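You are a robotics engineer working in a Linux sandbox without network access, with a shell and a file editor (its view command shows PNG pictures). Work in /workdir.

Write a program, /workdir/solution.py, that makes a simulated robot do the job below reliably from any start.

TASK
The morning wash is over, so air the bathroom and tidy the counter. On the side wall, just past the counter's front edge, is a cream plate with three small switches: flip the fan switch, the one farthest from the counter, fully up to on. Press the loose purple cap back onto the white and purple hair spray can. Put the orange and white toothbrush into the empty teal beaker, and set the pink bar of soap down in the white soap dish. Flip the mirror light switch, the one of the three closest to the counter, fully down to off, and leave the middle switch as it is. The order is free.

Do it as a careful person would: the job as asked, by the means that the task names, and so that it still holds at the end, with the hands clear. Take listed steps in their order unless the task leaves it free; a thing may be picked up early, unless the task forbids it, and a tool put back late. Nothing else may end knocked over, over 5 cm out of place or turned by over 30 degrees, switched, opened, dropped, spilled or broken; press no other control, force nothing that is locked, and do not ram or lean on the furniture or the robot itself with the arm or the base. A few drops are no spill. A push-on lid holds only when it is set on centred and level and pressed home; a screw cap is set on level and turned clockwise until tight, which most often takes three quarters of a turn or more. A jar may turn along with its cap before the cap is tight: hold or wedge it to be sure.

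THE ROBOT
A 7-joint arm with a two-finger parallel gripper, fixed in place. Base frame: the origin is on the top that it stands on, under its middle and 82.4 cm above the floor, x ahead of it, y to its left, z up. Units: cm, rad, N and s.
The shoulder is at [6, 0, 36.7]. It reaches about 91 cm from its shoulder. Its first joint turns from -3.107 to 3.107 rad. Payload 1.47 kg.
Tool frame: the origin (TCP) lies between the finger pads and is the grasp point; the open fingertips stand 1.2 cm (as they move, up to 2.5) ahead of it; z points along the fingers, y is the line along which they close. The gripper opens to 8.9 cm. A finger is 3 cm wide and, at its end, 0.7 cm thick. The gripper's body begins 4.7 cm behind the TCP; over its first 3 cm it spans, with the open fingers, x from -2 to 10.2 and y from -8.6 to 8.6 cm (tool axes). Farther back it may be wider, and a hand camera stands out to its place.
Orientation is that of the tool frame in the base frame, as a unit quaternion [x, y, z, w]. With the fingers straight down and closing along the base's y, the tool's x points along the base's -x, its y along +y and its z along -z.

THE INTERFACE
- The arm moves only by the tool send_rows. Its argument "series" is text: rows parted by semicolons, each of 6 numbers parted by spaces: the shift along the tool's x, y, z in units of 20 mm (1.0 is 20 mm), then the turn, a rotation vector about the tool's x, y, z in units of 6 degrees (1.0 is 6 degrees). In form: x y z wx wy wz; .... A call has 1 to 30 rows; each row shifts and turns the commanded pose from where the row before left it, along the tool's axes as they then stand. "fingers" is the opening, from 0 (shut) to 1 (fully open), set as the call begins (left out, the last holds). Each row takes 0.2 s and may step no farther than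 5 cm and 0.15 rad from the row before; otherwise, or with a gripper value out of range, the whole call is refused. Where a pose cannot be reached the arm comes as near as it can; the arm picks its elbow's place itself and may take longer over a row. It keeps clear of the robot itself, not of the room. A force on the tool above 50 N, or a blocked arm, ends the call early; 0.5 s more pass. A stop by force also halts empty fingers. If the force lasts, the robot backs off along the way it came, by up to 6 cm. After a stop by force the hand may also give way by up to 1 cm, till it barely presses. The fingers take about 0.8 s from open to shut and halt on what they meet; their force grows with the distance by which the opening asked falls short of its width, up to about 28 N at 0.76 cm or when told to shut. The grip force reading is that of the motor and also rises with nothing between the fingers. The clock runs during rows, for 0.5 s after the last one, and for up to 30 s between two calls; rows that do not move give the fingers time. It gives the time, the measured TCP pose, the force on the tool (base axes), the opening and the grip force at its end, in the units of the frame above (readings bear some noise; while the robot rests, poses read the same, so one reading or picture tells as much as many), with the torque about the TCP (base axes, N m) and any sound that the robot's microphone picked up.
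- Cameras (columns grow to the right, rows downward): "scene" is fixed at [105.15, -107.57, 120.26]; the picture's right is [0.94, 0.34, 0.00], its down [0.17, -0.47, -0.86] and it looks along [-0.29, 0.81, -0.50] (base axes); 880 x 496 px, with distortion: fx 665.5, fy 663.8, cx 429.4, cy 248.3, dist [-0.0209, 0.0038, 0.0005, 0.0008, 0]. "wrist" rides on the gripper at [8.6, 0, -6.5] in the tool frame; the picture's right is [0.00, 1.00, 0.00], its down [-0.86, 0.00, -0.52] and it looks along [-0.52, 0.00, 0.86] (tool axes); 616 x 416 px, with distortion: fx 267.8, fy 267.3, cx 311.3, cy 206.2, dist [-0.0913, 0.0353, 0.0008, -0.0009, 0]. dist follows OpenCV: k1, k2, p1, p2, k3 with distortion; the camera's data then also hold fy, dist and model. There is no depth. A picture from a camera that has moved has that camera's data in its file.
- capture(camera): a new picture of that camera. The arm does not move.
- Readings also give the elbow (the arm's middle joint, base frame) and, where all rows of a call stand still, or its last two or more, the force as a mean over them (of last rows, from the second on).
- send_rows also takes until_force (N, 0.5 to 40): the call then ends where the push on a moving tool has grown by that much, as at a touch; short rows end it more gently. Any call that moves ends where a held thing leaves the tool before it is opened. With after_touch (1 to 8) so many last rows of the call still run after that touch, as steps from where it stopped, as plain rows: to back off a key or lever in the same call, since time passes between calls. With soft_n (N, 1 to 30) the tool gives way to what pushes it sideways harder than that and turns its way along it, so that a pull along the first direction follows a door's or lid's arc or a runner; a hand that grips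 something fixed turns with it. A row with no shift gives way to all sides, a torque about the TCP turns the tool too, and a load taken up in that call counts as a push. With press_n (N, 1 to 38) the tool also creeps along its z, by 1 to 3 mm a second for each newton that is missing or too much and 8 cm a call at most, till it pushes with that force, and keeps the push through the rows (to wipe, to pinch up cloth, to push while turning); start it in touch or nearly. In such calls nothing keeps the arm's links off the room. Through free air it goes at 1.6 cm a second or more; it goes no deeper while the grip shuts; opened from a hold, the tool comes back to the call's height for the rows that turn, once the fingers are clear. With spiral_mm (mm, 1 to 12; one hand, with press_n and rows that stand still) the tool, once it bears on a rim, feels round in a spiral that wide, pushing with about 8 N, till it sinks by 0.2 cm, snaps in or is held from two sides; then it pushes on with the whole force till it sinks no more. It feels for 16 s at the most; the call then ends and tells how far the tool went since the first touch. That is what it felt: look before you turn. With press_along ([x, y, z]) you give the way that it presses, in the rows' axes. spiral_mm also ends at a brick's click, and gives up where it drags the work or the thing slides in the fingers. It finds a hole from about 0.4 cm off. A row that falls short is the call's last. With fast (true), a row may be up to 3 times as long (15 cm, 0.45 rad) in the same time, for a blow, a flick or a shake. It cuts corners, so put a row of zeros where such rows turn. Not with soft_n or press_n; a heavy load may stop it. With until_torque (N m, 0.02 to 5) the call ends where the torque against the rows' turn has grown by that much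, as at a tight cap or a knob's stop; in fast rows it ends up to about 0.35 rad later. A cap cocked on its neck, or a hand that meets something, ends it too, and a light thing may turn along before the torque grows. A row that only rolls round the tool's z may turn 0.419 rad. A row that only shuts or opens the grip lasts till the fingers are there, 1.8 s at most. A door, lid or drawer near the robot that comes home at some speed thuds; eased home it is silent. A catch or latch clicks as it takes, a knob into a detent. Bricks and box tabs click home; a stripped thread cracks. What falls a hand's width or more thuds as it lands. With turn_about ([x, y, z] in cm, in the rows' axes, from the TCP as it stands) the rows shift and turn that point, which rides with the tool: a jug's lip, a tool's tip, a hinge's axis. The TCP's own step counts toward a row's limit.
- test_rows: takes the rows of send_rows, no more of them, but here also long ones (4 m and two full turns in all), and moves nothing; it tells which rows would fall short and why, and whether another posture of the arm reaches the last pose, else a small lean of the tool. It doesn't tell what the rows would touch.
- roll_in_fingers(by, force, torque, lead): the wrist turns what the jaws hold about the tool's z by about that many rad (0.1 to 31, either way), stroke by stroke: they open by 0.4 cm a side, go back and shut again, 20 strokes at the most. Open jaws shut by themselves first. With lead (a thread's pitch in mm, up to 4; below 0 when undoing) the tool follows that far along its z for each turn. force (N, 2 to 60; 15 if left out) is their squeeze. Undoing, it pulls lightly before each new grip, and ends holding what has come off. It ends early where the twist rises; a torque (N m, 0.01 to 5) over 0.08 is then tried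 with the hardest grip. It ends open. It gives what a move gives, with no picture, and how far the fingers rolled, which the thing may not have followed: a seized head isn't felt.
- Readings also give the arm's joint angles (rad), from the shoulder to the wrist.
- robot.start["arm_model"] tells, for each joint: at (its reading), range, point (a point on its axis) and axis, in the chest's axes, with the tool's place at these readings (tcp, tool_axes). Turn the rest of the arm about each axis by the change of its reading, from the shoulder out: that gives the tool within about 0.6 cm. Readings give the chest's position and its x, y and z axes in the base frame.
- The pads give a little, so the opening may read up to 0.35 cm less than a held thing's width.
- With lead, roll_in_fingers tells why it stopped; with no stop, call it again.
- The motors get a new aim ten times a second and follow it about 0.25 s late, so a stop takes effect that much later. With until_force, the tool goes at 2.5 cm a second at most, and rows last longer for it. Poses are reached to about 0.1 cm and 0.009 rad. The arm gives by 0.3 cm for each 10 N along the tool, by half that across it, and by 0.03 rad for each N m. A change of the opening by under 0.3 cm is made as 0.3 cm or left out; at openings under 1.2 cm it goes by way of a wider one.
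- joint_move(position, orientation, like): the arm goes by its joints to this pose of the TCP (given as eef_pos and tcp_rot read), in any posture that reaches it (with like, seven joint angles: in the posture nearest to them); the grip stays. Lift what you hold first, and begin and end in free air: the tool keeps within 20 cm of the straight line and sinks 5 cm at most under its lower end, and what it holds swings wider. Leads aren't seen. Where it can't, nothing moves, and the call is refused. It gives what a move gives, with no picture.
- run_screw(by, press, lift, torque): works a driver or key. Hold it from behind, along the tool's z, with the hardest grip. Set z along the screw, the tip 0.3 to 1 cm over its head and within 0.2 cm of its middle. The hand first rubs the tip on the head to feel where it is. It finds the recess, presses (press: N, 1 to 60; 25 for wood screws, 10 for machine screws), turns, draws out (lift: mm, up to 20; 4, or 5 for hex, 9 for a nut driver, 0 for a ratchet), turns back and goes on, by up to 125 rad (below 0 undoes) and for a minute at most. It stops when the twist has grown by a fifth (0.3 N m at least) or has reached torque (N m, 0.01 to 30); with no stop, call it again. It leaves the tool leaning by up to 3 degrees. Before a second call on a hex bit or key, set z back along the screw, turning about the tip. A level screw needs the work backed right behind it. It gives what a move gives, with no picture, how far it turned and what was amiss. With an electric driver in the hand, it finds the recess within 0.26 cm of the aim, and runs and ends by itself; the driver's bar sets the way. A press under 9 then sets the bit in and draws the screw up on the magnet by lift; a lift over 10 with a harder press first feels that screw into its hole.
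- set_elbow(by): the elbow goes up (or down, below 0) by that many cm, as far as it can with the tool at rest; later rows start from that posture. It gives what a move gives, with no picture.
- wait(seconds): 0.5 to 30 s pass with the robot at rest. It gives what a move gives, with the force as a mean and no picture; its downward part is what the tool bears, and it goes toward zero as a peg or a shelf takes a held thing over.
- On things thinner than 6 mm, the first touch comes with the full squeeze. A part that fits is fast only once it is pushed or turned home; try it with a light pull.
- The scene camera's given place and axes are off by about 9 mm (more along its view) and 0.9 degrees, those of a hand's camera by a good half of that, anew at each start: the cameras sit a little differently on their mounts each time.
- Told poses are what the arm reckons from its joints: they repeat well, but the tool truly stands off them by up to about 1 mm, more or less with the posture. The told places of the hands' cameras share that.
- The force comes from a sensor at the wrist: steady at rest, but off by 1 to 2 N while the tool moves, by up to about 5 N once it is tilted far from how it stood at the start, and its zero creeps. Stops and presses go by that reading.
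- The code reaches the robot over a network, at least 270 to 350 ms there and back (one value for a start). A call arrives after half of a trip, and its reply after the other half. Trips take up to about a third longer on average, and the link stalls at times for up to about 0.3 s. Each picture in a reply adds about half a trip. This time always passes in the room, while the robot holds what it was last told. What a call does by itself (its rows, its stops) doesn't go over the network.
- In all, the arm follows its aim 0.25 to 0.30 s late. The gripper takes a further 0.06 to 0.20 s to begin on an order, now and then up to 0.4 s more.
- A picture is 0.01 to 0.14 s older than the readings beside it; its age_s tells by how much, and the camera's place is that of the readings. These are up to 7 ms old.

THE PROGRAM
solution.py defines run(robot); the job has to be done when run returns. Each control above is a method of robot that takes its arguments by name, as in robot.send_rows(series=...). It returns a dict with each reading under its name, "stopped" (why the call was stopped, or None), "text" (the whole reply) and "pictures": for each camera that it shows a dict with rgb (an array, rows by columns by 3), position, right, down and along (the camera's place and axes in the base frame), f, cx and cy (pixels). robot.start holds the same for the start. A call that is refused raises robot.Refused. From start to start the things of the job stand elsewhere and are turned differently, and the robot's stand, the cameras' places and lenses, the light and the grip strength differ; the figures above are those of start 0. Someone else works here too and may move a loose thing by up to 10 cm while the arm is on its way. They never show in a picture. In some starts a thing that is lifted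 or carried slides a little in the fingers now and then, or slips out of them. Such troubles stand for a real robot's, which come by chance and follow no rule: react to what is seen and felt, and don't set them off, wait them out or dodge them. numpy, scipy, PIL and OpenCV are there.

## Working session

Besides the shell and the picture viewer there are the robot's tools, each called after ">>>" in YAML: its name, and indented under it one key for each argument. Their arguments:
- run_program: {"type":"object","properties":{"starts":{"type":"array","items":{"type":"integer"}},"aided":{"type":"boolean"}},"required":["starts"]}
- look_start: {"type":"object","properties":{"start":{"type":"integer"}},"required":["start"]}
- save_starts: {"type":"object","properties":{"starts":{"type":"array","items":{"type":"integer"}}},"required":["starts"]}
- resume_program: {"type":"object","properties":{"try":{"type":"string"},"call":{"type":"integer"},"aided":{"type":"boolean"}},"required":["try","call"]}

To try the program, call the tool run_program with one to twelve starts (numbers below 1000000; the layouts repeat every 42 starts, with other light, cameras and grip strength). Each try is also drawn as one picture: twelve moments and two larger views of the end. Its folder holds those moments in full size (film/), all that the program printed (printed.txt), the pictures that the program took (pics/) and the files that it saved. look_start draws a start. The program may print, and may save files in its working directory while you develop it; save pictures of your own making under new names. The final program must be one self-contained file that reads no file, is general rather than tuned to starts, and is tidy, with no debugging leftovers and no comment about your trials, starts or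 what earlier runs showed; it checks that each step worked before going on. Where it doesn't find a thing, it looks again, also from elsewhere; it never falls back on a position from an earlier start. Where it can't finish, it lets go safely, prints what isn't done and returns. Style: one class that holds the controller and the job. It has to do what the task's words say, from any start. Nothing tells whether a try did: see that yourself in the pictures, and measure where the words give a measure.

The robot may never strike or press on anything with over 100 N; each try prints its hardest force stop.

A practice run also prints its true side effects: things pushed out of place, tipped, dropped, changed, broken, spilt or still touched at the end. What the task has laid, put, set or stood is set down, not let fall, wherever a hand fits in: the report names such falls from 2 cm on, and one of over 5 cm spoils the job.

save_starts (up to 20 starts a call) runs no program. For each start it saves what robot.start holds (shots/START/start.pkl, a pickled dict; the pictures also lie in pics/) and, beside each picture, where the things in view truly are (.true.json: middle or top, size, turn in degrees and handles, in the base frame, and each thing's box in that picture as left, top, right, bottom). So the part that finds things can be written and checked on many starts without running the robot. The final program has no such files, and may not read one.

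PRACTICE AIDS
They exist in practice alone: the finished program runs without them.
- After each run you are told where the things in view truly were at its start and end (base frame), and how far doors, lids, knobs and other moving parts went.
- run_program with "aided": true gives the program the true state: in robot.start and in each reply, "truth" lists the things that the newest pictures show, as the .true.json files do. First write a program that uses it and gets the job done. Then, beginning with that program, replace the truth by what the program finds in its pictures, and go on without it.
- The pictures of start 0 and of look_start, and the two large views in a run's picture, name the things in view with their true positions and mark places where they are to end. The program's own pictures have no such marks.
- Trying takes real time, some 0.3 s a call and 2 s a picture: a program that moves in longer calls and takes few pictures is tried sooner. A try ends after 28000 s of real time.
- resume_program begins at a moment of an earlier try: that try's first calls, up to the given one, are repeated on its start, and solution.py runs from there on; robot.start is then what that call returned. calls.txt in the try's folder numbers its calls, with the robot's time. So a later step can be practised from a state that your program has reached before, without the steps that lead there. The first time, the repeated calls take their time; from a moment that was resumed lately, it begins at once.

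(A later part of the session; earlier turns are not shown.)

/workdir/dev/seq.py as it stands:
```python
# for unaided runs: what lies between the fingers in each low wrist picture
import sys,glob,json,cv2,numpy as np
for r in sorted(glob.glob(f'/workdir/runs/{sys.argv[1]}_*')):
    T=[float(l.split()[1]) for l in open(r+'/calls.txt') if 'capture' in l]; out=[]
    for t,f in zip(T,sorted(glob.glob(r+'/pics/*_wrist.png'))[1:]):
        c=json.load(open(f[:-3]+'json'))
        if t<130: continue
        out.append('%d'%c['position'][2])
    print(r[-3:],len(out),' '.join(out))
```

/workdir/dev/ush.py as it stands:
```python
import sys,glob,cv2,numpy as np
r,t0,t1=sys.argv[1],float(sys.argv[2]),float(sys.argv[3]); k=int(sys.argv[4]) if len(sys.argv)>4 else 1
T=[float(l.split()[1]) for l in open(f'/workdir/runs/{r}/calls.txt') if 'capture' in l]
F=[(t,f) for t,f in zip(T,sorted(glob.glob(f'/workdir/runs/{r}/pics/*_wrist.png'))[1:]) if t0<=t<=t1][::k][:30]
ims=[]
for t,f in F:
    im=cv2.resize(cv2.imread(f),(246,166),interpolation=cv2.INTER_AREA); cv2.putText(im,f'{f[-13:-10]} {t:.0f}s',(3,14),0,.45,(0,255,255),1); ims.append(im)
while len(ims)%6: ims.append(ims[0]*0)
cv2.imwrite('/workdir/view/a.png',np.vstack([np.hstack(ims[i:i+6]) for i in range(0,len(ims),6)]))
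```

View /workdir/view/b.png

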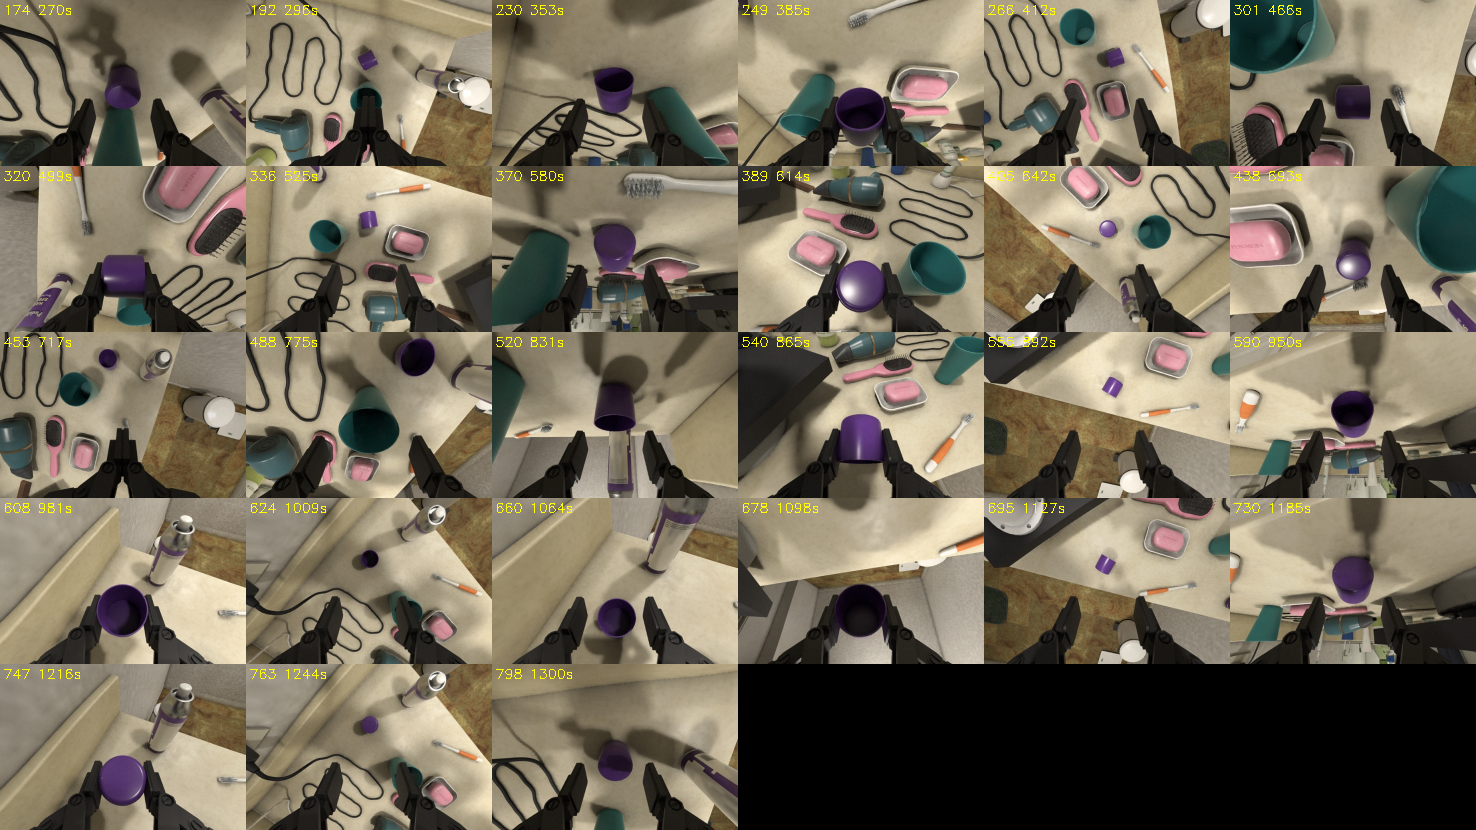

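View /workdir/view/a.png

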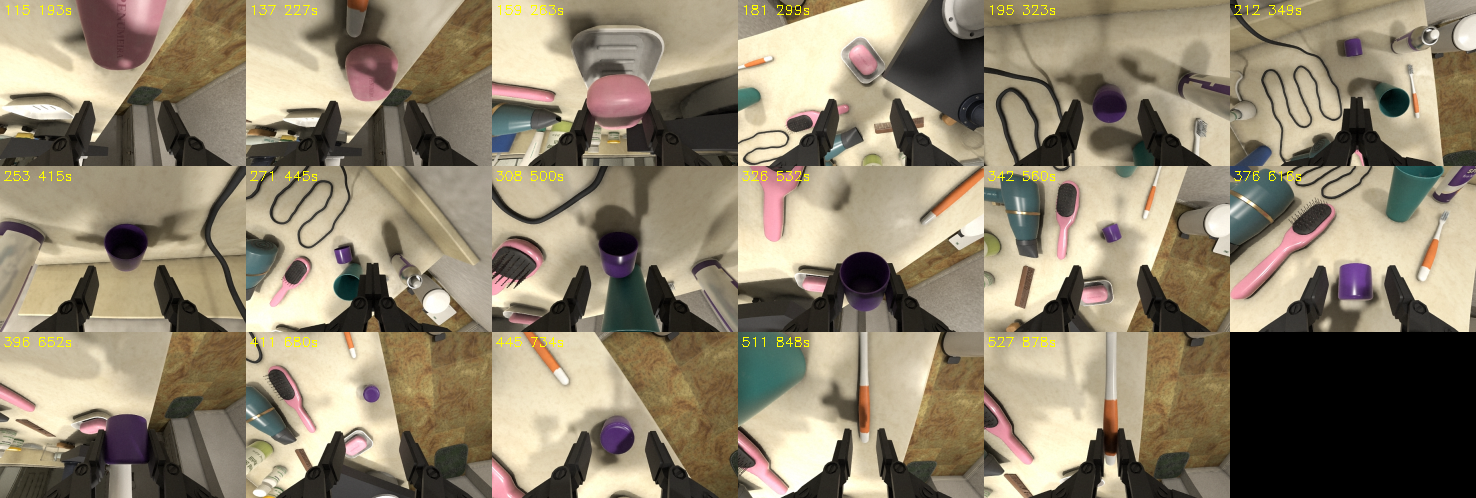

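>>> run_program:
  starts: [270,271,272,273,274,275,276,277,278,279,280,281]

```text
start 270: the program ran to its end; ended at 522 s after 283 calls; force stops 0; side effects: none; picture: runs/076_start270/film.png
truly, at the start (base frame, cm): fan switch middle [93.4, -36.6, 32.0], turned to -26.0 degrees (shut -26.0, open 26.0); hair spray can middle [64.7, -2.9, 7.7], turned -70.0 degrees; toothbrush middle [65.0, -8.0, 0.8], turned 0.0 degrees; tooth beaker middle [53.3, 2.7, 5.0], turned -93.0 degrees; bar of soap middle [28.2, -11.3, 1.5], turned -118.0 degrees; soap dish middle [27.0, 10.6, 1.2], turned 151.0 degrees; mirror light switch middle [93.4, -27.4, 33.2], turned to 26.0 degrees (shut -26.0, open 26.0)
truly, at the end (base frame, cm): fan switch middle [93.4, -36.6, 33.2], turned to 25.8 degrees (shut -26.0, open 26.0); hair spray can middle [64.5, -2.9, 7.7], turned -70.0 degrees; toothbrush middle [51.7, 1.8, 9.0], turned -139.0 degrees; tooth beaker middle [53.3, 2.7, 5.0], turned -93.0 degrees; bar of soap middle [27.1, 10.6, 2.4], turned 151.0 degrees; soap dish middle [27.0, 10.6, 1.2], turned 151.0 degrees; mirror light switch middle [93.4, -27.4, 32.0], turned to -26.0 degrees (shut -26.0, open 26.0); lid middle [64.5, -2.9, 14.4], turned -10.0 degrees; hairbrush middle [48.5, 14.6, 2.0], turned 4.0 degrees; dryer nozzle middle [38.5, 23.7, 2.8], turned -54.0 degrees; hair dryer middle [47.6, 31.6, 2.6], turned -54.0 degrees; hair dryer switch middle [48.8, 34.6, 2.3], slid to -0.0 (shut 0.0, open 3.0); soap refill bottle middle [35.0, 38.5, 9.8], turned -6.0 degrees; comb middle [22.0, 25.5, 0.2], turned -7.0 degrees; hair dryer cord middle [73.0, 28.5, 1.8]; lid middle [22.0, 39.0, 9.1], turned 0.0 degrees
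truly, parts that move: fan switch turns from -26 (shut) to 26 (open) degrees: -26 at the start, -26 to 26 on the way, 25.8 at the end; mirror light switch turns from -26 (shut) to 26 (open) degrees: 26 at the start, -26 to 26 on the way, -26 at the end; hair dryer switch slides from 0 (shut) to 30 (open) mm: -0 at the start, -0 to -0 on the way, -0 at the end; ceiling light switch turns from -26 (shut) to 26 (open) degrees: 26 at the start, 26 to 26 on the way, 26 at the end; top right drawer slides from 0 (shut) to 420 (open) mm: 0 at the start, 0 to 0 on the way, 0 at the end; toothbrush button slides from 0 (shut) to 2 (open) mm: -0 at the start, -0 to -0 on the way, -0 at the end; right cupboard door turns from 0 (shut) to 105 (open) degrees: 0 at the start, 0 to 0 on the way, 0 at the end; shampoo bottle flip lid turns from 0 (shut) to 150 (open) degrees: -0 at the start, -0 to -0 on the way, -0 at the end
The job is done.

start 271: the program ran to its end; ended at 467 s after 252 calls; force stops 0; side effects: none; picture: runs/076_start271/film.png
truly, at the start (base frame, cm): fan switch middle [93.4, -36.6, 32.0], turned to -26.0 degrees (shut -26.0, open 26.0); hair spray can middle [79.3, 0.3, 7.7], turned 37.0 degrees; toothbrush middle [78.3, -12.0, 0.8], turned -153.0 degrees; tooth beaker middle [89.0, 8.6, 5.0], turned -20.0 degrees; bar of soap middle [30.1, 7.7, 1.5], turned 25.0 degrees; soap dish middle [57.0, -0.1, 1.2], turned -136.0 degrees; mirror light switch middle [93.4, -27.4, 33.2], turned to 26.0 degrees (shut -26.0, open 26.0)
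truly, at the end (base frame, cm): fan switch middle [93.4, -36.6, 33.2], turned to 25.6 degrees (shut -26.0, open 26.0); hair spray can middle [79.3, 0.1, 7.7], turned 37.0 degrees; toothbrush middle [91.0, 9.4, 9.4], turned 18.0 degrees; tooth beaker middle [89.0, 8.6, 5.0], turned -20.0 degrees; bar of soap middle [57.2, -0.2, 2.4], turned 43.0 degrees; soap dish middle [57.1, -0.2, 1.2], turned -136.0 degrees; mirror light switch middle [93.4, -27.4, 32.0], turned to -26.0 degrees (shut -26.0, open 26.0); lid middle [79.3, 0.1, 14.4], turned -10.0 degrees; hair dryer plug middle [92.0, 20.0, 19.6], turned -90.0 degrees; hair dryer cord middle [73.0, 28.5, 1.8]; toothbrush charger plug middle [92.0, 40.0, 19.6], turned -90.0 degrees; hairbrush middle [48.5, 14.6, 2.0], turned 4.0 degrees; toothbrush charger cord middle [85.2, 42.8, 7.4]; top right drawer middle [70.9, 7.9, -15.2], slid to 0.0 (shut 0.0, open 42.0); hair dryer middle [47.6, 31.6, 2.6], turned -54.0 degrees; toothbrush head middle [74.0, 48.7, 20.4], turned 0.0 degrees
truly, parts that move: fan switch turns from -26 (shut) to 26 (open) degrees: -26 at the start, -26 to 26 on the way, 25.6 at the end; mirror light switch turns from -26 (shut) to 26 (open) degrees: 26 at the start, -26 to 26 on the way, -26 at the end; hair dryer switch slides from 0 (shut) to 30 (open) mm: -0 at the start, -0 to -0 on the way, -0 at the end; ceiling light switch turns from -26 (shut) to 26 (open) degrees: 26 at the start, 26 to 26 on the way, 26 at the end; top right drawer slides from 0 (shut) to 420 (open) mm: 0 at the start, 0 to 0 on the way, 0 at the end; shampoo bottle flip lid turns from 0 (shut) to 150 (open) degrees: -0 at the start, -0 to -0 on the way, -0 at the end; middle right drawer slides from 0 (shut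) to 420 (open) mm: 0 at the start, 0 to 0 on the way, 0 at the end; toothbrush button slides from 0 (shut) to 2 (open) mm: -0 at the start, -0 to -0 on the way, -0 at the end
The job is done.

start 272: the program ran to its end; ended at 550 s after 308 calls; force stops 0; side effects: none; picture: runs/076_start272/film.png
truly, at the start (base frame, cm): fan switch middle [84.9, 33.1, 32.0], turned to -26.0 degrees (shut -26.0, open 26.0); hair spray can middle [47.9, 41.4, 7.7], turned 68.0 degrees; toothbrush middle [58.5, 40.8, 0.8], turned -145.0 degrees; tooth beaker middle [38.1, 49.1, 5.0], turned 128.0 degrees; bar of soap middle [18.1, 19.7, 1.5], turned 164.0 degrees; soap dish middle [35.3, 21.6, 1.2], turned 36.0 degrees; mirror light switch middle [78.4, 39.6, 33.2], turned to 26.0 degrees (shut -26.0, open 26.0)
truly, at the end (base frame, cm): fan switch middle [84.9, 33.1, 33.2], turned to 26.0 degrees (shut -26.0, open 26.0); hair spray can middle [48.0, 41.5, 7.7], turned 66.0 degrees; toothbrush middle [39.2, 50.6, 9.0], turned 58.0 degrees; tooth beaker middle [38.1, 49.1, 5.0], turned 128.0 degrees; bar of soap middle [35.5, 21.6, 2.4], turned -143.0 degrees; soap dish middle [35.4, 21.5, 1.2], turned 36.0 degrees; mirror light switch middle [78.4, 39.6, 32.0], turned to -25.9 degrees (shut -26.0, open 26.0); lid middle [48.0, 41.5, 14.4], turned 83.0 degrees; hairbrush middle [16.9, 37.5, 2.0], turned 49.0 degrees; hair dryer plug middle [43.8, 72.1, 19.6], turned -45.0 degrees; hair dryer cord middle [24.4, 64.7, 1.8]; hair dryer middle [4.2, 49.0, 2.6], turned -9.0 degrees; dryer nozzle middle [3.4, 36.9, 2.8], turned -9.0 degrees; top right drawer middle [37.5, 48.7, -15.2], slid to 0.0 (shut 0.0, open 42.0); hair dryer switch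 middle [3.0, 51.9, 2.3], slid to -0.0 (shut 0.0, open 3.0); toothbrush charger plug middle [29.7, 86.2, 19.6], turned -45.0 degrees
truly, parts that move: fan switch turns from -26 (shut) to 26 (open) degrees: -26 at the start, -26 to 26 on the way, 26 at the end; mirror light switch turns from -26 (shut) to 26 (open) degrees: 26 at the start, -25.9 to 26 on the way, -25.9 at the end; ceiling light switch turns from -26 (shut) to 26 (open) degrees: 26 at the start, 26 to 26 on the way, 26 at the end; top right drawer slides from 0 (shut) to 420 (open) mm: 0 at the start, 0 to 0 on the way, 0 at the end; hair dryer switch slides from 0 (shut) to 30 (open) mm: -0 at the start, -0 to -0 on the way, -0 at the end; right cupboard door turns from 0 (shut) to 105 (open) degrees: 0 at the start, 0 to 0 on the way, 0 at the end; middle right drawer slides from 0 (shut) to 420 (open) mm: 0 at the start, 0 to 0 on the way, 0 at the end
The job is done.

start 273: the program ran to its end; ended at 508 s after 273 calls; force stops 0; side effects: none; picture: runs/076_start273/film.png
truly, at the start (base frame, cm): fan switch middle [93.4, -36.6, 32.0], turned to -26.0 degrees (shut -26.0, open 26.0); hair spray can middle [81.4, -11.1, 7.7], turned -80.0 degrees; toothbrush middle [61.0, -11.2, 0.8], turned -8.0 degrees; tooth beaker middle [66.0, -2.7, 5.0], turned -133.0 degrees; bar of soap middle [30.4, 0.4, 1.5], turned 65.0 degrees; soap dish middle [50.0, 4.0, 1.2], turned 0.0 degrees; mirror light switch middle [93.4, -27.4, 33.2], turned to 26.0 degrees (shut -26.0, open 26.0); refill cap middle [35.0, 38.5, 18.9], turned -6.0 degrees
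truly, at the end (base frame, cm): fan switch middle [93.4, -36.6, 33.2], turned to 26.0 degrees (shut -26.0, open 26.0); hair spray can middle [81.3, -11.2, 7.7], turned -80.0 degrees; toothbrush middle [67.8, -3.0, 9.0], turned -1.0 degrees; tooth beaker middle [66.0, -2.7, 5.0], turned -133.0 degrees; bar of soap middle [50.0, 4.0, 2.4], turned -1.0 degrees; soap dish middle [50.0, 4.0, 1.2], turned 0.0 degrees; mirror light switch middle [93.4, -27.4, 32.0], turned to -26.0 degrees (shut -26.0, open 26.0); lid middle [81.3, -11.2, 14.4], turned -10.0 degrees; hairbrush middle [48.5, 14.6, 2.0], turned 4.0 degrees; hair dryer middle [47.6, 31.6, 2.6], turned -54.0 degrees; hair dryer plug middle [92.0, 20.0, 19.6], turned -90.0 degrees; hair dryer cord middle [73.0, 28.5, 1.8]; dryer nozzle middle [38.5, 23.7, 2.8], turned -54.0 degrees; top right drawer middle [70.9, 7.9, -15.2], slid to 0.0 (shut 0.0, open 42.0); ceiling light switch middle [93.4, -32.0, 33.2], turned to 26.0 degrees (shut -26.0, open 26.0); hair dryer switch middle [48.8, 34.6, 2.3], slid to -0.0 (shut 0.0, open 3.0)
truly, parts that move: fan switch turns from -26 (shut) to 26 (open) degrees: -26 at the start, -26 to 26 on the way, 26 at the end; mirror light switch turns from -26 (shut) to 26 (open) degrees: 26 at the start, -26 to 26 on the way, -26 at the end; hair dryer switch slides from 0 (shut) to 30 (open) mm: -0 at the start, -0 to -0 on the way, -0 at the end; ceiling light switch turns from -26 (shut) to 26 (open) degrees: 26 at the start, 26 to 26 on the way, 26 at the end; top right drawer slides from 0 (shut) to 420 (open) mm: 0 at the start, 0 to 0 on the way, 0 at the end; middle right drawer slides from 0 (shut) to 420 (open) mm: 0 at the start, 0 to 0 on the way, 0 at the end;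 right cupboard door turns from 0 (shut) to 105 (open) degrees: 0 at the start, 0 to 0 on the way, 0 at the end
The job is done.

start 274: the program ran to its end; ended at 516 s after 267 calls; force stops 0; side effects: none; picture: runs/076_start274/film.png
truly, at the start (base frame, cm): fan switch middle [92.0, 40.2, 32.0], turned to -26.0 degrees (shut -26.0, open 26.0); hair spray can middle [61.1, 55.6, 7.7], turned 72.0 degrees; toothbrush middle [52.0, 33.3, 0.8], turned 30.0 degrees; tooth beaker middle [45.1, 47.6, 5.0], turned 109.0 degrees; bar of soap middle [36.2, 38.2, 1.5], turned -52.0 degrees; soap dish middle [13.6, 25.2, 1.2], turned -36.0 degrees; mirror light switch middle [85.5, 46.7, 33.2], turned to 26.0 degrees (shut -26.0, open 26.0)
truly, at the end (base frame, cm): fan switch middle [92.0, 40.2, 33.2], turned to 26.0 degrees (shut -26.0, open 26.0); hair spray can middle [61.1, 55.6, 7.7], turned 72.0 degrees; toothbrush middle [46.5, 48.8, 9.0], turned 39.0 degrees; tooth beaker middle [45.1, 47.6, 5.0], turned 109.0 degrees; bar of soap middle [13.2, 28.5, 2.4], turned 144.0 degrees; soap dish middle [13.3, 28.6, 1.2], turned -38.0 degrees; mirror light switch middle [85.5, 46.7, 32.0], turned to -26.0 degrees (shut -26.0, open 26.0); hairbrush middle [24.0, 44.6, 2.0], turned 49.0 degrees; hair dryer middle [11.3, 56.0, 2.6], turned -9.0 degrees; lid middle [57.1, 69.9, 2.1], turned -121.0 degrees; hair dryer plug middle [50.9, 79.2, 19.6], turned -45.0 degrees; hair dryer cord middle [31.5, 71.8, 1.8]; dryer nozzle middle [10.4, 44.0, 2.8], turned -9.0 degrees; top right drawer middle [44.6, 55.8, -15.2], slid to 0.0 (shut 0.0, open 42.0); hair dryer switch middle [10.1, 59.0, 2.3], slid to -0.0 (shut 0.0, open 3.0)
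truly, parts that move: fan switch turns from -26 (shut) to 26 (open) degrees: -26 at the start, -26 to 26 on the way, 26 at the end; mirror light switch turns from -26 (shut) to 26 (open) degrees: 26 at the start, -26 to 26 on the way, -26 at the end; hair dryer switch slides from 0 (shut) to 30 (open) mm: -0 at the start, -0 to -0 on the way, -0 at the end; ceiling light switch turns from -26 (shut) to 26 (open) degrees: 26 at the start, 26 to 26 on the way, 26 at the end; top right drawer slides from 0 (shut) to 420 (open) mm: 0 at the start, 0 to 0 on the way, 0 at the end; toothbrush button slides from 0 (shut) to 2 (open) mm: -0 at the start, -0 to -0 on the way, -0 at the end; middle right drawer slides from 0 (shut) to 420 (open) mm: 0 at the start, 0 to 0 on the way, 0 at the end
Not done: the cap is not on the can: the hand has no room to bring the cap to the can.

start 275: the program ran to its end; ended at 460 s after 258 calls; force stops 0; side effects: none; picture: runs/076_start275/film.png
truly, at the start (base frame, cm): fan switch middle [84.9, 33.1, 32.0], turned to -26.0 degrees (shut -26.0, open 26.0); hair spray can middle [51.0, 32.7, 7.7], turned 149.0 degrees; toothbrush middle [52.3, 44.5, 0.8], turned -139.0 degrees; tooth beaker middle [39.6, 45.1, 5.0], turned -108.0 degrees; bar of soap middle [33.1, 17.5, 1.5], turned 98.0 degrees; soap dish middle [27.2, 28.5, 1.2], turned 38.0 degrees; mirror light switch middle [78.4, 39.6, 33.2], turned to 26.0 degrees (shut -26.0, open 26.0)
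truly, at the end (base frame, cm): fan switch middle [84.9, 33.1, 33.2], turned to 26.0 degrees (shut -26.0, open 26.0); hair spray can middle [51.0, 32.6, 7.7], turned 149.0 degrees; toothbrush middle [39.4, 46.9, 9.0], turned 96.0 degrees; tooth beaker middle [39.6, 45.1, 5.0], turned -108.0 degrees; bar of soap middle [27.4, 28.5, 2.5], turned 38.0 degrees; soap dish middle [27.2, 28.5, 1.2], turned 38.0 degrees; mirror light switch middle [78.4, 39.6, 32.0], turned to -26.0 degrees (shut -26.0, open 26.0); lid middle [51.0, 32.6, 14.4], turned 28.0 degrees; hairbrush middle [16.9, 37.5, 2.0], turned 49.0 degrees; hair dryer plug middle [43.8, 72.1, 19.6], turned -45.0 degrees; hair dryer cord middle [24.4, 64.7, 1.8]; hair dryer middle [4.2, 49.0, 2.6], turned -9.0 degrees; top right drawer middle [37.5, 48.7, -15.2], slid to 0.0 (shut 0.0, open 42.0); dryer nozzle middle [3.4, 36.9, 2.8], turned -9.0 degrees; ceiling light switch middle [81.6, 36.4, 33.2], turned to 26.0 degrees (shut -26.0, open 26.0)
truly, parts that move: fan switch turns from -26 (shut) to 26 (open) degrees: -26 at the start, -26 to 26 on the way, 26 at the end; mirror light switch turns from -26 (shut) to 26 (open) degrees: 26 at the start, -26 to 26 on the way, -26 at the end; ceiling light switch turns from -26 (shut) to 26 (open) degrees: 26 at the start, 26 to 26 on the way, 26 at the end; top right drawer slides from 0 (shut) to 420 (open) mm: 0 at the start, 0 to 0 on the way, 0 at the end; hair dryer switch slides from 0 (shut) to 30 (open) mm: -0 at the start, -0 to -0 on the way, -0 at the end; right cupboard door turns from 0 (shut) to 105 (open) degrees: 0 at the start, 0 to 0 on the way, 0 at the end; toothbrush button slides from 0 (shut) to 2 (open) mm: -0 at the start, -0 to -0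 on the way, -0 at the end; middle right drawer slides from 0 (shut) to 420 (open) mm: 0 at the start, 0 to 0 on the way, 0 at the end
The job is done.

start 276: the program ran to its end; ended at 538 s after 298 calls; force stops 0; side effects: none; picture: runs/076_start276/film.png
truly, at the start (base frame, cm): fan switch middle [84.9, 33.1, 32.0], turned to -26.0 degrees (shut -26.0, open 26.0); hair spray can middle [45.7, 40.6, 7.7], turned 17.0 degrees; toothbrush middle [58.2, 40.2, 0.8], turned 64.0 degrees; tooth beaker middle [37.8, 47.4, 5.0], turned 79.0 degrees; bar of soap middle [38.0, 21.7, 1.5], turned 99.0 degrees; soap dish middle [25.5, 31.1, 1.2], turned 45.0 degrees; mirror light switch middle [78.4, 39.6, 33.2], turned to 26.0 degrees (shut -26.0, open 26.0)
truly, at the end (base frame, cm): fan switch middle [84.9, 33.1, 33.2], turned to 26.0 degrees (shut -26.0, open 26.0); hair spray can middle [45.4, 40.4, 7.7], turned 17.0 degrees; toothbrush middle [38.9, 48.9, 9.0], turned 59.0 degrees; tooth beaker middle [37.8, 47.4, 5.0], turned 79.0 degrees; bar of soap middle [25.7, 31.3, 2.4], turned 45.0 degrees; soap dish middle [25.5, 31.1, 1.2], turned 45.0 degrees; mirror light switch middle [78.4, 39.6, 32.0], turned to -26.0 degrees (shut -26.0, open 26.0); lid middle [45.4, 40.4, 14.4], turned 34.0 degrees; hairbrush middle [16.9, 37.5, 2.0], turned 49.0 degrees; hair dryer plug middle [43.8, 72.1, 19.6], turned -45.0 degrees; hair dryer cord middle [24.4, 64.7, 1.8]; hair dryer middle [4.2, 49.0, 2.6], turned -9.0 degrees; dryer nozzle middle [3.4, 36.9, 2.8], turned -9.0 degrees; top right drawer middle [37.5, 48.7, -15.2], slid to 0.0 (shut 0.0, open 42.0); hair dryer switch middle [3.0, 51.9, 2.3], slid to -0.0 (shut 0.0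, open 3.0); toothbrush head middle [10.8, 79.7, 20.4], turned 45.0 degrees
truly, parts that move: fan switch turns from -26 (shut) to 26 (open) degrees: -26 at the start, -26 to 26 on the way, 26 at the end; mirror light switch turns from -26 (shut) to 26 (open) degrees: 26 at the start, -26 to 26 on the way, -26 at the end; ceiling light switch turns from -26 (shut) to 26 (open) degrees: 26 at the start, 26 to 26 on the way, 26 at the end; top right drawer slides from 0 (shut) to 420 (open) mm: 0 at the start, 0 to 0 on the way, 0 at the end; hair dryer switch slides from 0 (shut) to 30 (open) mm: -0 at the start, -0 to -0 on the way, -0 at the end; right cupboard door turns from 0 (shut) to 105 (open) degrees: 0 at the start, 0 to 0 on the way, 0 at the end; middle right drawer slides from 0 (shut) to 420 (open) mm: 0 at the start, 0 to 0 on the way, 0 at the end
The job is done.

start 277: the program ran to its end; ended at 440 s after 241 calls; force stops 0; side effects: none; picture: runs/076_start277/film.png
truly, at the start (base frame, cm): fan switch middle [93.4, -36.6, 32.0], turned to -26.0 degrees (shut -26.0, open 26.0); hair spray can middle [78.2, -6.3, 7.7], turned -39.0 degrees; toothbrush middle [54.0, -10.6, 0.8], turned 5.0 degrees; tooth beaker middle [69.2, -6.7, 5.0], turned -99.0 degrees; bar of soap middle [28.0, 5.0, 1.5], turned -21.0 degrees; soap dish middle [50.0, 4.0, 1.2], turned 0.0 degrees; mirror light switch middle [93.4, -27.4, 33.2], turned to 26.0 degrees (shut -26.0, open 26.0)
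truly, at the end (base frame, cm): fan switch middle [93.4, -36.6, 33.2], turned to 26.0 degrees (shut -26.0, open 26.0); hair spray can middle [78.2, -6.5, 7.7], turned -39.0 degrees; toothbrush middle [69.4, -4.9, 9.0], turned 81.0 degrees; tooth beaker middle [69.2, -6.7, 5.0], turned -99.0 degrees; bar of soap middle [50.1, 4.0, 2.4], turned 0.0 degrees; soap dish middle [50.0, 4.0, 1.2], turned 0.0 degrees; mirror light switch middle [93.4, -27.4, 32.0], turned to -26.0 degrees (shut -26.0, open 26.0); lid middle [78.2, -6.5, 14.4], turned 0.0 degrees; hairbrush middle [48.5, 14.6, 2.0], turned 4.0 degrees; hair dryer plug middle [92.0, 20.0, 19.6], turned -90.0 degrees; hair dryer middle [47.6, 31.6, 2.6], turned -54.0 degrees; ceiling light switch middle [93.4, -32.0, 33.2], turned to 26.0 degrees (shut -26.0, open 26.0); hair dryer cord middle [73.0, 28.5, 1.8]; top right drawer middle [70.9, 7.9, -15.2], slid to 0.0 (shut 0.0, open 42.0); dryer nozzle middle [38.5, 23.7, 2.8], turned -54.0 degrees
truly, parts that move: fan switch turns from -26 (shut) to 26 (open) degrees: -26 at the start, -26 to 26 on the way, 26 at the end; mirror light switch turns from -26 (shut) to 26 (open) degrees: 26 at the start, -26 to 26 on the way, -26 at the end; hair dryer switch slides from 0 (shut) to 30 (open) mm: -0 at the start, -0 to -0 on the way, -0 at the end; ceiling light switch turns from -26 (shut) to 26 (open) degrees: 26 at the start, 26 to 26 on the way, 26 at the end; top right drawer slides from 0 (shut) to 420 (open) mm: 0 at the start, 0 to 0 on the way, 0 at the end; middle right drawer slides from 0 (shut) to 420 (open) mm: 0 at the start, 0 to 0 on the way, 0 at the end
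The job is done.

start 278: the program ran to its end; ended at 514 s after 274 calls; force stops 0; side effects: none; picture: runs/076_start278/film.png
truly, at the start (base frame, cm): fan switch middle [84.9, 19.0, 32.0], turned to -26.0 degrees (shut -26.0, open 26.0); hair spray can middle [57.0, 30.0, 7.7], turned 165.0 degrees; toothbrush middle [45.5, 17.2, 0.8], turned 171.0 degrees; tooth beaker middle [35.8, 27.3, 5.0], turned -42.0 degrees; bar of soap middle [16.9, -12.0, 1.5], turned 113.0 degrees; soap dish middle [22.3, 6.3, 1.2], turned -107.0 degrees; mirror light switch middle [78.4, 25.5, 33.2], turned to 26.0 degrees (shut -26.0, open 26.0)
truly, at the end (base frame, cm): hair spray can middle [57.1, 29.8, 7.7], turned 164.0 degrees; toothbrush middle [34.9, 25.7, 9.0], turned -120.0 degrees; tooth beaker middle [35.8, 27.3, 5.0], turned -42.0 degrees; bar of soap middle [22.5, 6.2, 2.4], turned -108.0 degrees; soap dish middle [22.3, 6.3, 1.2], turned -107.0 degrees; mirror light switch middle [78.4, 25.5, 32.0], turned to -26.0 degrees (shut -26.0, open 26.0); lid middle [57.1, 29.8, 14.4], turned 44.0 degrees; hairbrush middle [16.9, 23.4, 2.0], turned 49.0 degrees; hair dryer middle [4.2, 34.8, 2.6], turned -9.0 degrees; hair dryer cord middle [24.4, 50.6, 1.8]; hair dryer switch middle [3.0, 37.8, 2.3], slid to -0.0 (shut 0.0, open 3.0); top right drawer middle [37.5, 34.6, -15.2], slid to 0.0 (shut 0.0, open 42.0)
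truly, parts that move: fan switch turns from -26 (shut) to 26 (open) degrees: -26 at the start, -26 to 26 on the way, 26 at the end; mirror light switch turns from -26 (shut) to 26 (open) degrees: 26 at the start, -26 to 26 on the way, -26 at the end; toothbrush button slides from 0 (shut) to 2 (open) mm: -0 at the start, -0 to -0 on the way, -0 at the end; top right drawer slides from 0 (shut) to 420 (open) mm: 0 at the start, 0 to 0 on the way, 0 at the end; ceiling light switch turns from -26 (shut) to 26 (open) degrees: 26 at the start, 26 to 26 on the way, 26 at the end; hair dryer switch slides from 0 (shut) to 30 (open) mm: -0 at the start, -0 to -0 on the way, -0 at the end; left cupboard door turns from 0 (shut) to 105 (open) degrees: 0 at the start, 0 to 0 on the way, 0 at the end; right cupboard door turns from 0 (shut) to 105 (open) degrees: 0 at the start, 0 to 0 on the way, 0 at the end
The job is done.

start 279: the program ran to its end; ended at 470 s after 263 calls; force stops 0; side effects: none; picture: runs/076_start279/film.png
truly, at the start (base frame, cm): fan switch middle [83.4, -36.6, 32.0], turned to -26.0 degrees (shut -26.0, open 26.0); hair spray can middle [78.4, -4.0, 7.7], turned -112.0 degrees; toothbrush middle [63.3, -9.0, 0.8], turned 164.0 degrees; tooth beaker middle [59.3, 5.8, 5.0], turned 4.0 degrees; bar of soap middle [25.4, -5.4, 1.5], turned -19.0 degrees; soap dish middle [39.7, -6.9, 1.2], turned 30.0 degrees; mirror light switch middle [83.4, -27.4, 33.2], turned to 26.0 degrees (shut -26.0, open 26.0)
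truly, at the end (base frame, cm): fan switch middle [83.4, -36.6, 33.2], turned to 26.0 degrees (shut -26.0, open 26.0); hair spray can middle [78.5, -3.9, 7.7], turned -112.0 degrees; toothbrush middle [58.3, 7.3, 9.0], turned 123.0 degrees; tooth beaker middle [59.3, 5.8, 5.0], turned 4.0 degrees; bar of soap middle [39.8, -6.7, 2.4], turned 30.0 degrees; soap dish middle [39.7, -6.9, 1.2], turned 30.0 degrees; mirror light switch middle [83.4, -27.4, 32.0], turned to -26.0 degrees (shut -26.0, open 26.0); hairbrush middle [38.5, 14.6, 2.0], turned 4.0 degrees; lid middle [78.5, -3.9, 14.4], turned -110.0 degrees; hair dryer middle [37.6, 31.6, 2.6], turned -54.0 degrees; hair dryer cord middle [63.0, 28.5, 1.8]; hair dryer plug middle [82.0, 20.0, 19.6], turned -90.0 degrees; dryer nozzle middle [28.5, 23.7, 2.8], turned -54.0 degrees; hair dryer switch middle [38.8, 34.6, 2.3], slid to -0.0 (shut 0.0, open 3.0); top right drawer middle [60.9, 7.9, -15.2], slid to 0.0 (shut 0.0, open 42.0); refill cap middle [25.0, 38.5, 18.9], turned -6.0 degrees
truly, parts that move: fan switch turns from -26 (shut) to 26 (open) degrees: -26 at the start, -26 to 26 on the way, 26 at the end; mirror light switch turns from -26 (shut) to 26 (open) degrees: 26 at the start, -26 to 26 on the way, -26 at the end; hair dryer switch slides from 0 (shut) to 30 (open) mm: -0 at the start, -0 to -0 on the way, -0 at the end; ceiling light switch turns from -26 (shut) to 26 (open) degrees: 26 at the start, 26 to 26 on the way, 26 at the end; top right drawer slides from 0 (shut) to 420 (open) mm: 0 at the start, 0 to 0 on the way, 0 at the end; right cupboard door turns from 0 (shut) to 105 (open) degrees: 0 at the start, 0 to 0 on the way, 0 at the end; toothbrush button slides from 0 (shut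) to 2 (open) mm: -0 at the start, -0 to -0 on the way, -0 at the end; middle right drawer slides from 0 (shut) to 420 (open) mm: 0 at the start, 0 to 0 on the way, 0 at the end
The job is done.

start 280: the program ran to its end; ended at 440 s after 236 calls; force stops 0; side effects: none; picture: runs/076_start280/film.png
truly, at the start (base frame, cm): fan switch middle [88.4, 29.6, 32.0], turned to -26.0 degrees (shut -26.0, open 26.0); hair spray can middle [64.1, 37.3, 7.7], turned 131.0 degrees; toothbrush middle [51.2, 36.8, 0.8], turned 119.0 degrees; tooth beaker middle [39.0, 35.2, 5.0], turned -72.0 degrees; bar of soap middle [28.9, 10.2, 1.5], turned -166.0 degrees; soap dish middle [29.0, 27.6, 1.2], turned 45.0 degrees; mirror light switch middle [81.9, 36.1, 33.2], turned to 26.0 degrees (shut -26.0, open 26.0)
truly, at the end (base frame, cm): fan switch middle [88.4, 29.6, 33.2], turned to 26.0 degrees (shut -26.0, open 26.0); hair spray can middle [64.2, 37.1, 7.7], turned 131.0 degrees; toothbrush middle [37.9, 33.7, 9.0], turned -121.0 degrees; tooth beaker middle [39.1, 35.2, 5.0], turned -72.0 degrees; bar of soap middle [29.0, 27.5, 2.4], turned 45.0 degrees; soap dish middle [29.0, 27.5, 1.2], turned 45.0 degrees; mirror light switch middle [81.9, 36.1, 32.0], turned to -26.0 degrees (shut -26.0, open 26.0); hairbrush middle [20.4, 34.0, 2.0], turned 49.0 degrees; hair dryer middle [7.8, 45.4, 2.6], turned -9.0 degrees; lid middle [64.2, 37.1, 14.4], turned 26.0 degrees; dryer nozzle middle [6.9, 33.4, 2.8], turned -9.0 degrees; hair dryer cord middle [27.9, 61.2, 1.8]; hair dryer switch middle [6.5, 48.4, 2.3], slid to -0.0 (shut 0.0, open 3.0); refill cap middle [-6.0, 41.4, 18.9], turned 39.0 degrees; hair dryer plug middle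 [47.4, 68.6, 19.6], turned -45.0 degrees; top right drawer middle [41.0, 45.2, -15.2], slid to 0.0 (shut 0.0, open 42.0)
truly, parts that move: fan switch turns from -26 (shut) to 26 (open) degrees: -26 at the start, -26 to 26 on the way, 26 at the end; mirror light switch turns from -26 (shut) to 26 (open) degrees: 26 at the start, -26 to 26 on the way, -26 at the end; hair dryer switch slides from 0 (shut) to 30 (open) mm: -0 at the start, -0 to -0 on the way, -0 at the end; ceiling light switch turns from -26 (shut) to 26 (open) degrees: 26 at the start, 26 to 26 on the way, 26 at the end; top right drawer slides from 0 (shut) to 420 (open) mm: 0 at the start, 0 to 0 on the way, 0 at the end; right cupboard door turns from 0 (shut) to 105 (open) degrees: 0 at the start, 0 to 0 on the way, 0 at the end; middle right drawer slides from 0 (shut) to 420 (open) mm: 0 at the start, 0 to 0 on the way, 0 at the end
The job is done.

start 281: the program ran to its end; ended at 524 s after 287 calls; force stops 0; side effects: none; picture: runs/076_start281/film.png
truly, at the start (base frame, cm): fan switch middle [73.4, -46.6, 32.0], turned to -26.0 degrees (shut -26.0, open 26.0); hair spray can middle [60.0, -18.3, 7.7], turned 29.0 degrees; toothbrush middle [51.6, -15.3, 0.8], turned 79.0 degrees; tooth beaker middle [43.1, -10.7, 5.0], turned 81.0 degrees; bar of soap middle [1.8, -19.9, 1.5], turned 112.0 degrees; soap dish middle [26.3, -20.2, 1.2], turned 178.0 degrees; mirror light switch middle [73.4, -37.4, 33.2], turned to 26.0 degrees (shut -26.0, open 26.0)
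truly, at the end (base frame, cm): fan switch middle [73.4, -46.6, 33.2], turned to 26.0 degrees (shut -26.0, open 26.0); hair spray can middle [59.9, -18.4, 7.7], turned 29.0 degrees; toothbrush middle [41.8, -9.4, 9.0], turned 137.0 degrees; tooth beaker middle [43.1, -10.7, 5.0], turned 80.0 degrees; bar of soap middle [26.4, -20.5, 2.4], turned 178.0 degrees; soap dish middle [26.3, -20.3, 1.2], turned 178.0 degrees; mirror light switch middle [73.4, -37.4, 32.0], turned to -26.0 degrees (shut -26.0, open 26.0); lid middle [59.9, -18.4, 14.4], turned 1.0 degrees; hairbrush middle [28.5, 4.6, 2.0], turned 4.0 degrees; hair dryer middle [27.6, 21.6, 2.6], turned -54.0 degrees; hair dryer plug middle [72.0, 10.0, 19.6], turned -90.0 degrees; hair dryer cord middle [53.0, 18.5, 1.8]; dryer nozzle middle [18.5, 13.7, 2.8], turned -54.0 degrees; top right drawer middle [51.0, -2.1, -15.2], slid to 0.0 (shut 0.0, open 42.0); hair dryer switch middle [28.8, 24.6, 2.3], slid to -0.0 (shut 0.0, open 3.0)
truly, parts that move: fan switch turns from -26 (shut) to 26 (open) degrees: -26 at the start, -26 to 26 on the way, 26 at the end; mirror light switch turns from -26 (shut) to 26 (open) degrees: 26 at the start, -26 to 26 on the way, -26 at the end; hair dryer switch slides from 0 (shut) to 30 (open) mm: -0 at the start, -0 to -0 on the way, -0 at the end; toothbrush button slides from 0 (shut) to 2 (open) mm: -0 at the start, -0 to -0 on the way, -0 at the end; ceiling light switch turns from -26 (shut) to 26 (open) degrees: 26 at the start, 26 to 26 on the way, 26 at the end; top right drawer slides from 0 (shut) to 420 (open) mm: 0 at the start, 0 to 0 on the way, 0 at the end; left cupboard door turns from 0 (shut) to 105 (open) degrees: 0 at the start, 0 to 0 on the way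, 0 at the end; right cupboard door turns from 0 (shut) to 105 (open) degrees: 0 at the start, 0 to 0 on the way, 0 at the end
The job is done.
```

```bash
cd /workdir && python3 dev/seq.py 076; python3 dev/ush.py 076_start274 20 520 1
```

```text
270 28 39 23 13 8 24 14 9 33 31 21 16 31 29 29 33 23 13 8 23 13 33 31 20 15 29 22 11 33
271 26 39 26 16 11 27 17 12 33 26 16 11 26 23 24 33 23 13 8 45 37 25 41 45 37 25 33
272 32 39 25 15 10 33 24 14 9 25 15 10 33 28 18 13 28 26 26 33 28 18 13 28 18 33 23 13 8 44 37 26 33
273 28 40 26 16 11 27 17 12 33 31 21 16 31 29 29 33 31 20 15 31 21 33 24 14 9 44 37 25 33
274 31 40 25 15 10 6 6 33 24 14 9 25 15 10 33 32 22 17 33 33 33 33 33 33 33 28 18 13 43 36 25 33
275 22 39 27 17 12 28 18 13 33 29 19 14 29 27 27 33 25 15 10 22 15 4 33
276 32 39 29 19 14 30 20 15 33 28 18 13 28 26 26 33 28 18 12 33 31 20 15 31 21 33 23 13 8 44 37 26 33
277 22 39 23 13 8 24 14 9 33 31 21 16 31 29 29 33 28 18 13 25 18 7 33
278 26 39 21 11 6 33 23 13 8 24 14 9 33 29 19 14 29 27 27 32 28 18 12 25 18 6 33
279 26 39 26 16 11 33 26 16 11 27 17 12 33 27 17 12 27 24 24 33 31 21 15 29 22 11 33
280 22 39 27 17 12 28 18 13 32 29 19 14 29 27 27 33 32 22 17 34 26 15 33
281 30 39 23 13 8 33 25 15 10 33 23 13 8 24 14 9 33 29 19 14 29 27 27 33 32 22 17 34 26 15 33
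```

View /workdir/runs/076_start274/film.png

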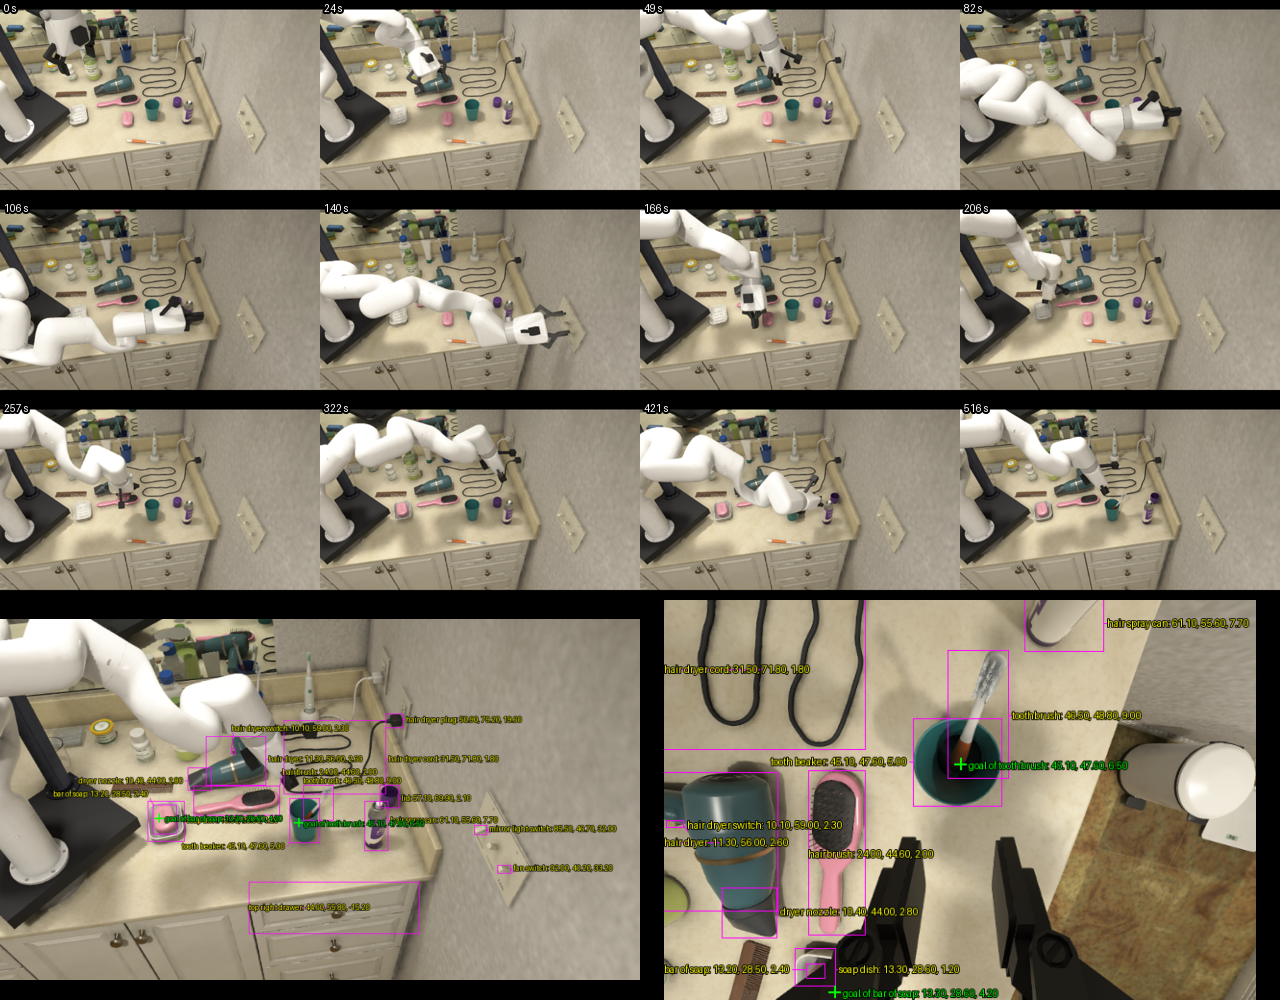

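View /workdir/view/a.png

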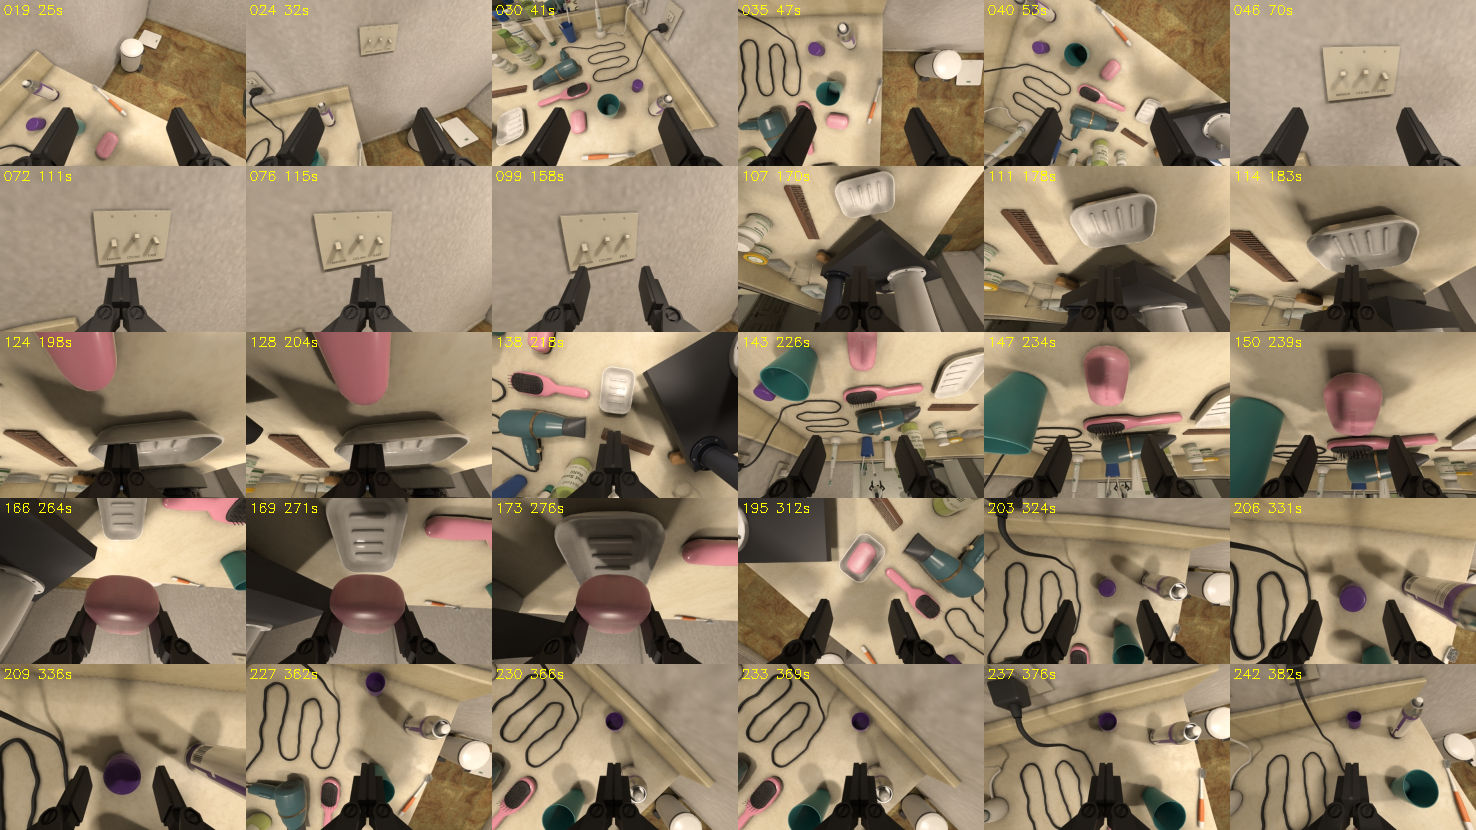

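```bash
cd /workdir && ls dev | tr '\n' ' '; echo; ls shots | wc -l; awk '$2>330 && $2<364' runs/076_start274/calls.txt | awk '{printf "%s:%s:%s ", $1,$2,$4} END{print ""}'; grep -l "fallen\|righting" dev/*.py; nproc
```

```text
bk.py c1.py cal.pkl cal.py cal2.pkl cal3.pkl cams.py capset.py data.py e1.py e10.py e11.py e12.py e2.py e3.py e4.py e5.py e6.py e7.py e8.py e9.py ed.py explib.py f1.py f2.py graze.py inject.py inject2.py inject3.py inject4.py lib.py logsheet.py m1.py m2.py m3.py map.py mc.py mc2.py mcshow.py p1.py p10.py p11.py p12.py p13.py p14.py p14_0.pkl p14_1.pkl p15.py p2.py p3.pkl p3.py p4.py p5.py p6.py p7.py p8.py p9.py pick.py pl.py pl2.py r1.py r2.py r3.py r4.py r5.py r6.py rb.py rec.py seq.py sheet.py show.py st.py state.py strip.py stub.py t1.py tab.py tab2.py tab3.py tp.py tp_old.py tr.sh truecal.pkl ush.py v1.py v2.py v3.py v4.py v5.py v6.py watch.py wb.py wb2.py wb3.py x1.py x2.py x3.py 
160
170:330.4:wait 171:330.7:capture 172:334.4:send_rows 173:335.8:wait 174:336.2:capture 175:338.8:send_rows 176:340.1:wait 177:341.4:send_rows 178:342.9:wait 179:345.1:send_rows 180:346.5:wait 181:348.6:send_rows 182:349.9:wait 183:351.7:send_rows 184:354.1:send_rows 185:355.5:wait 186:357.2:send_rows 187:358.7:wait 188:360.1:joint_move 189:361.5:wait 190:361.8:capture 
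2
```

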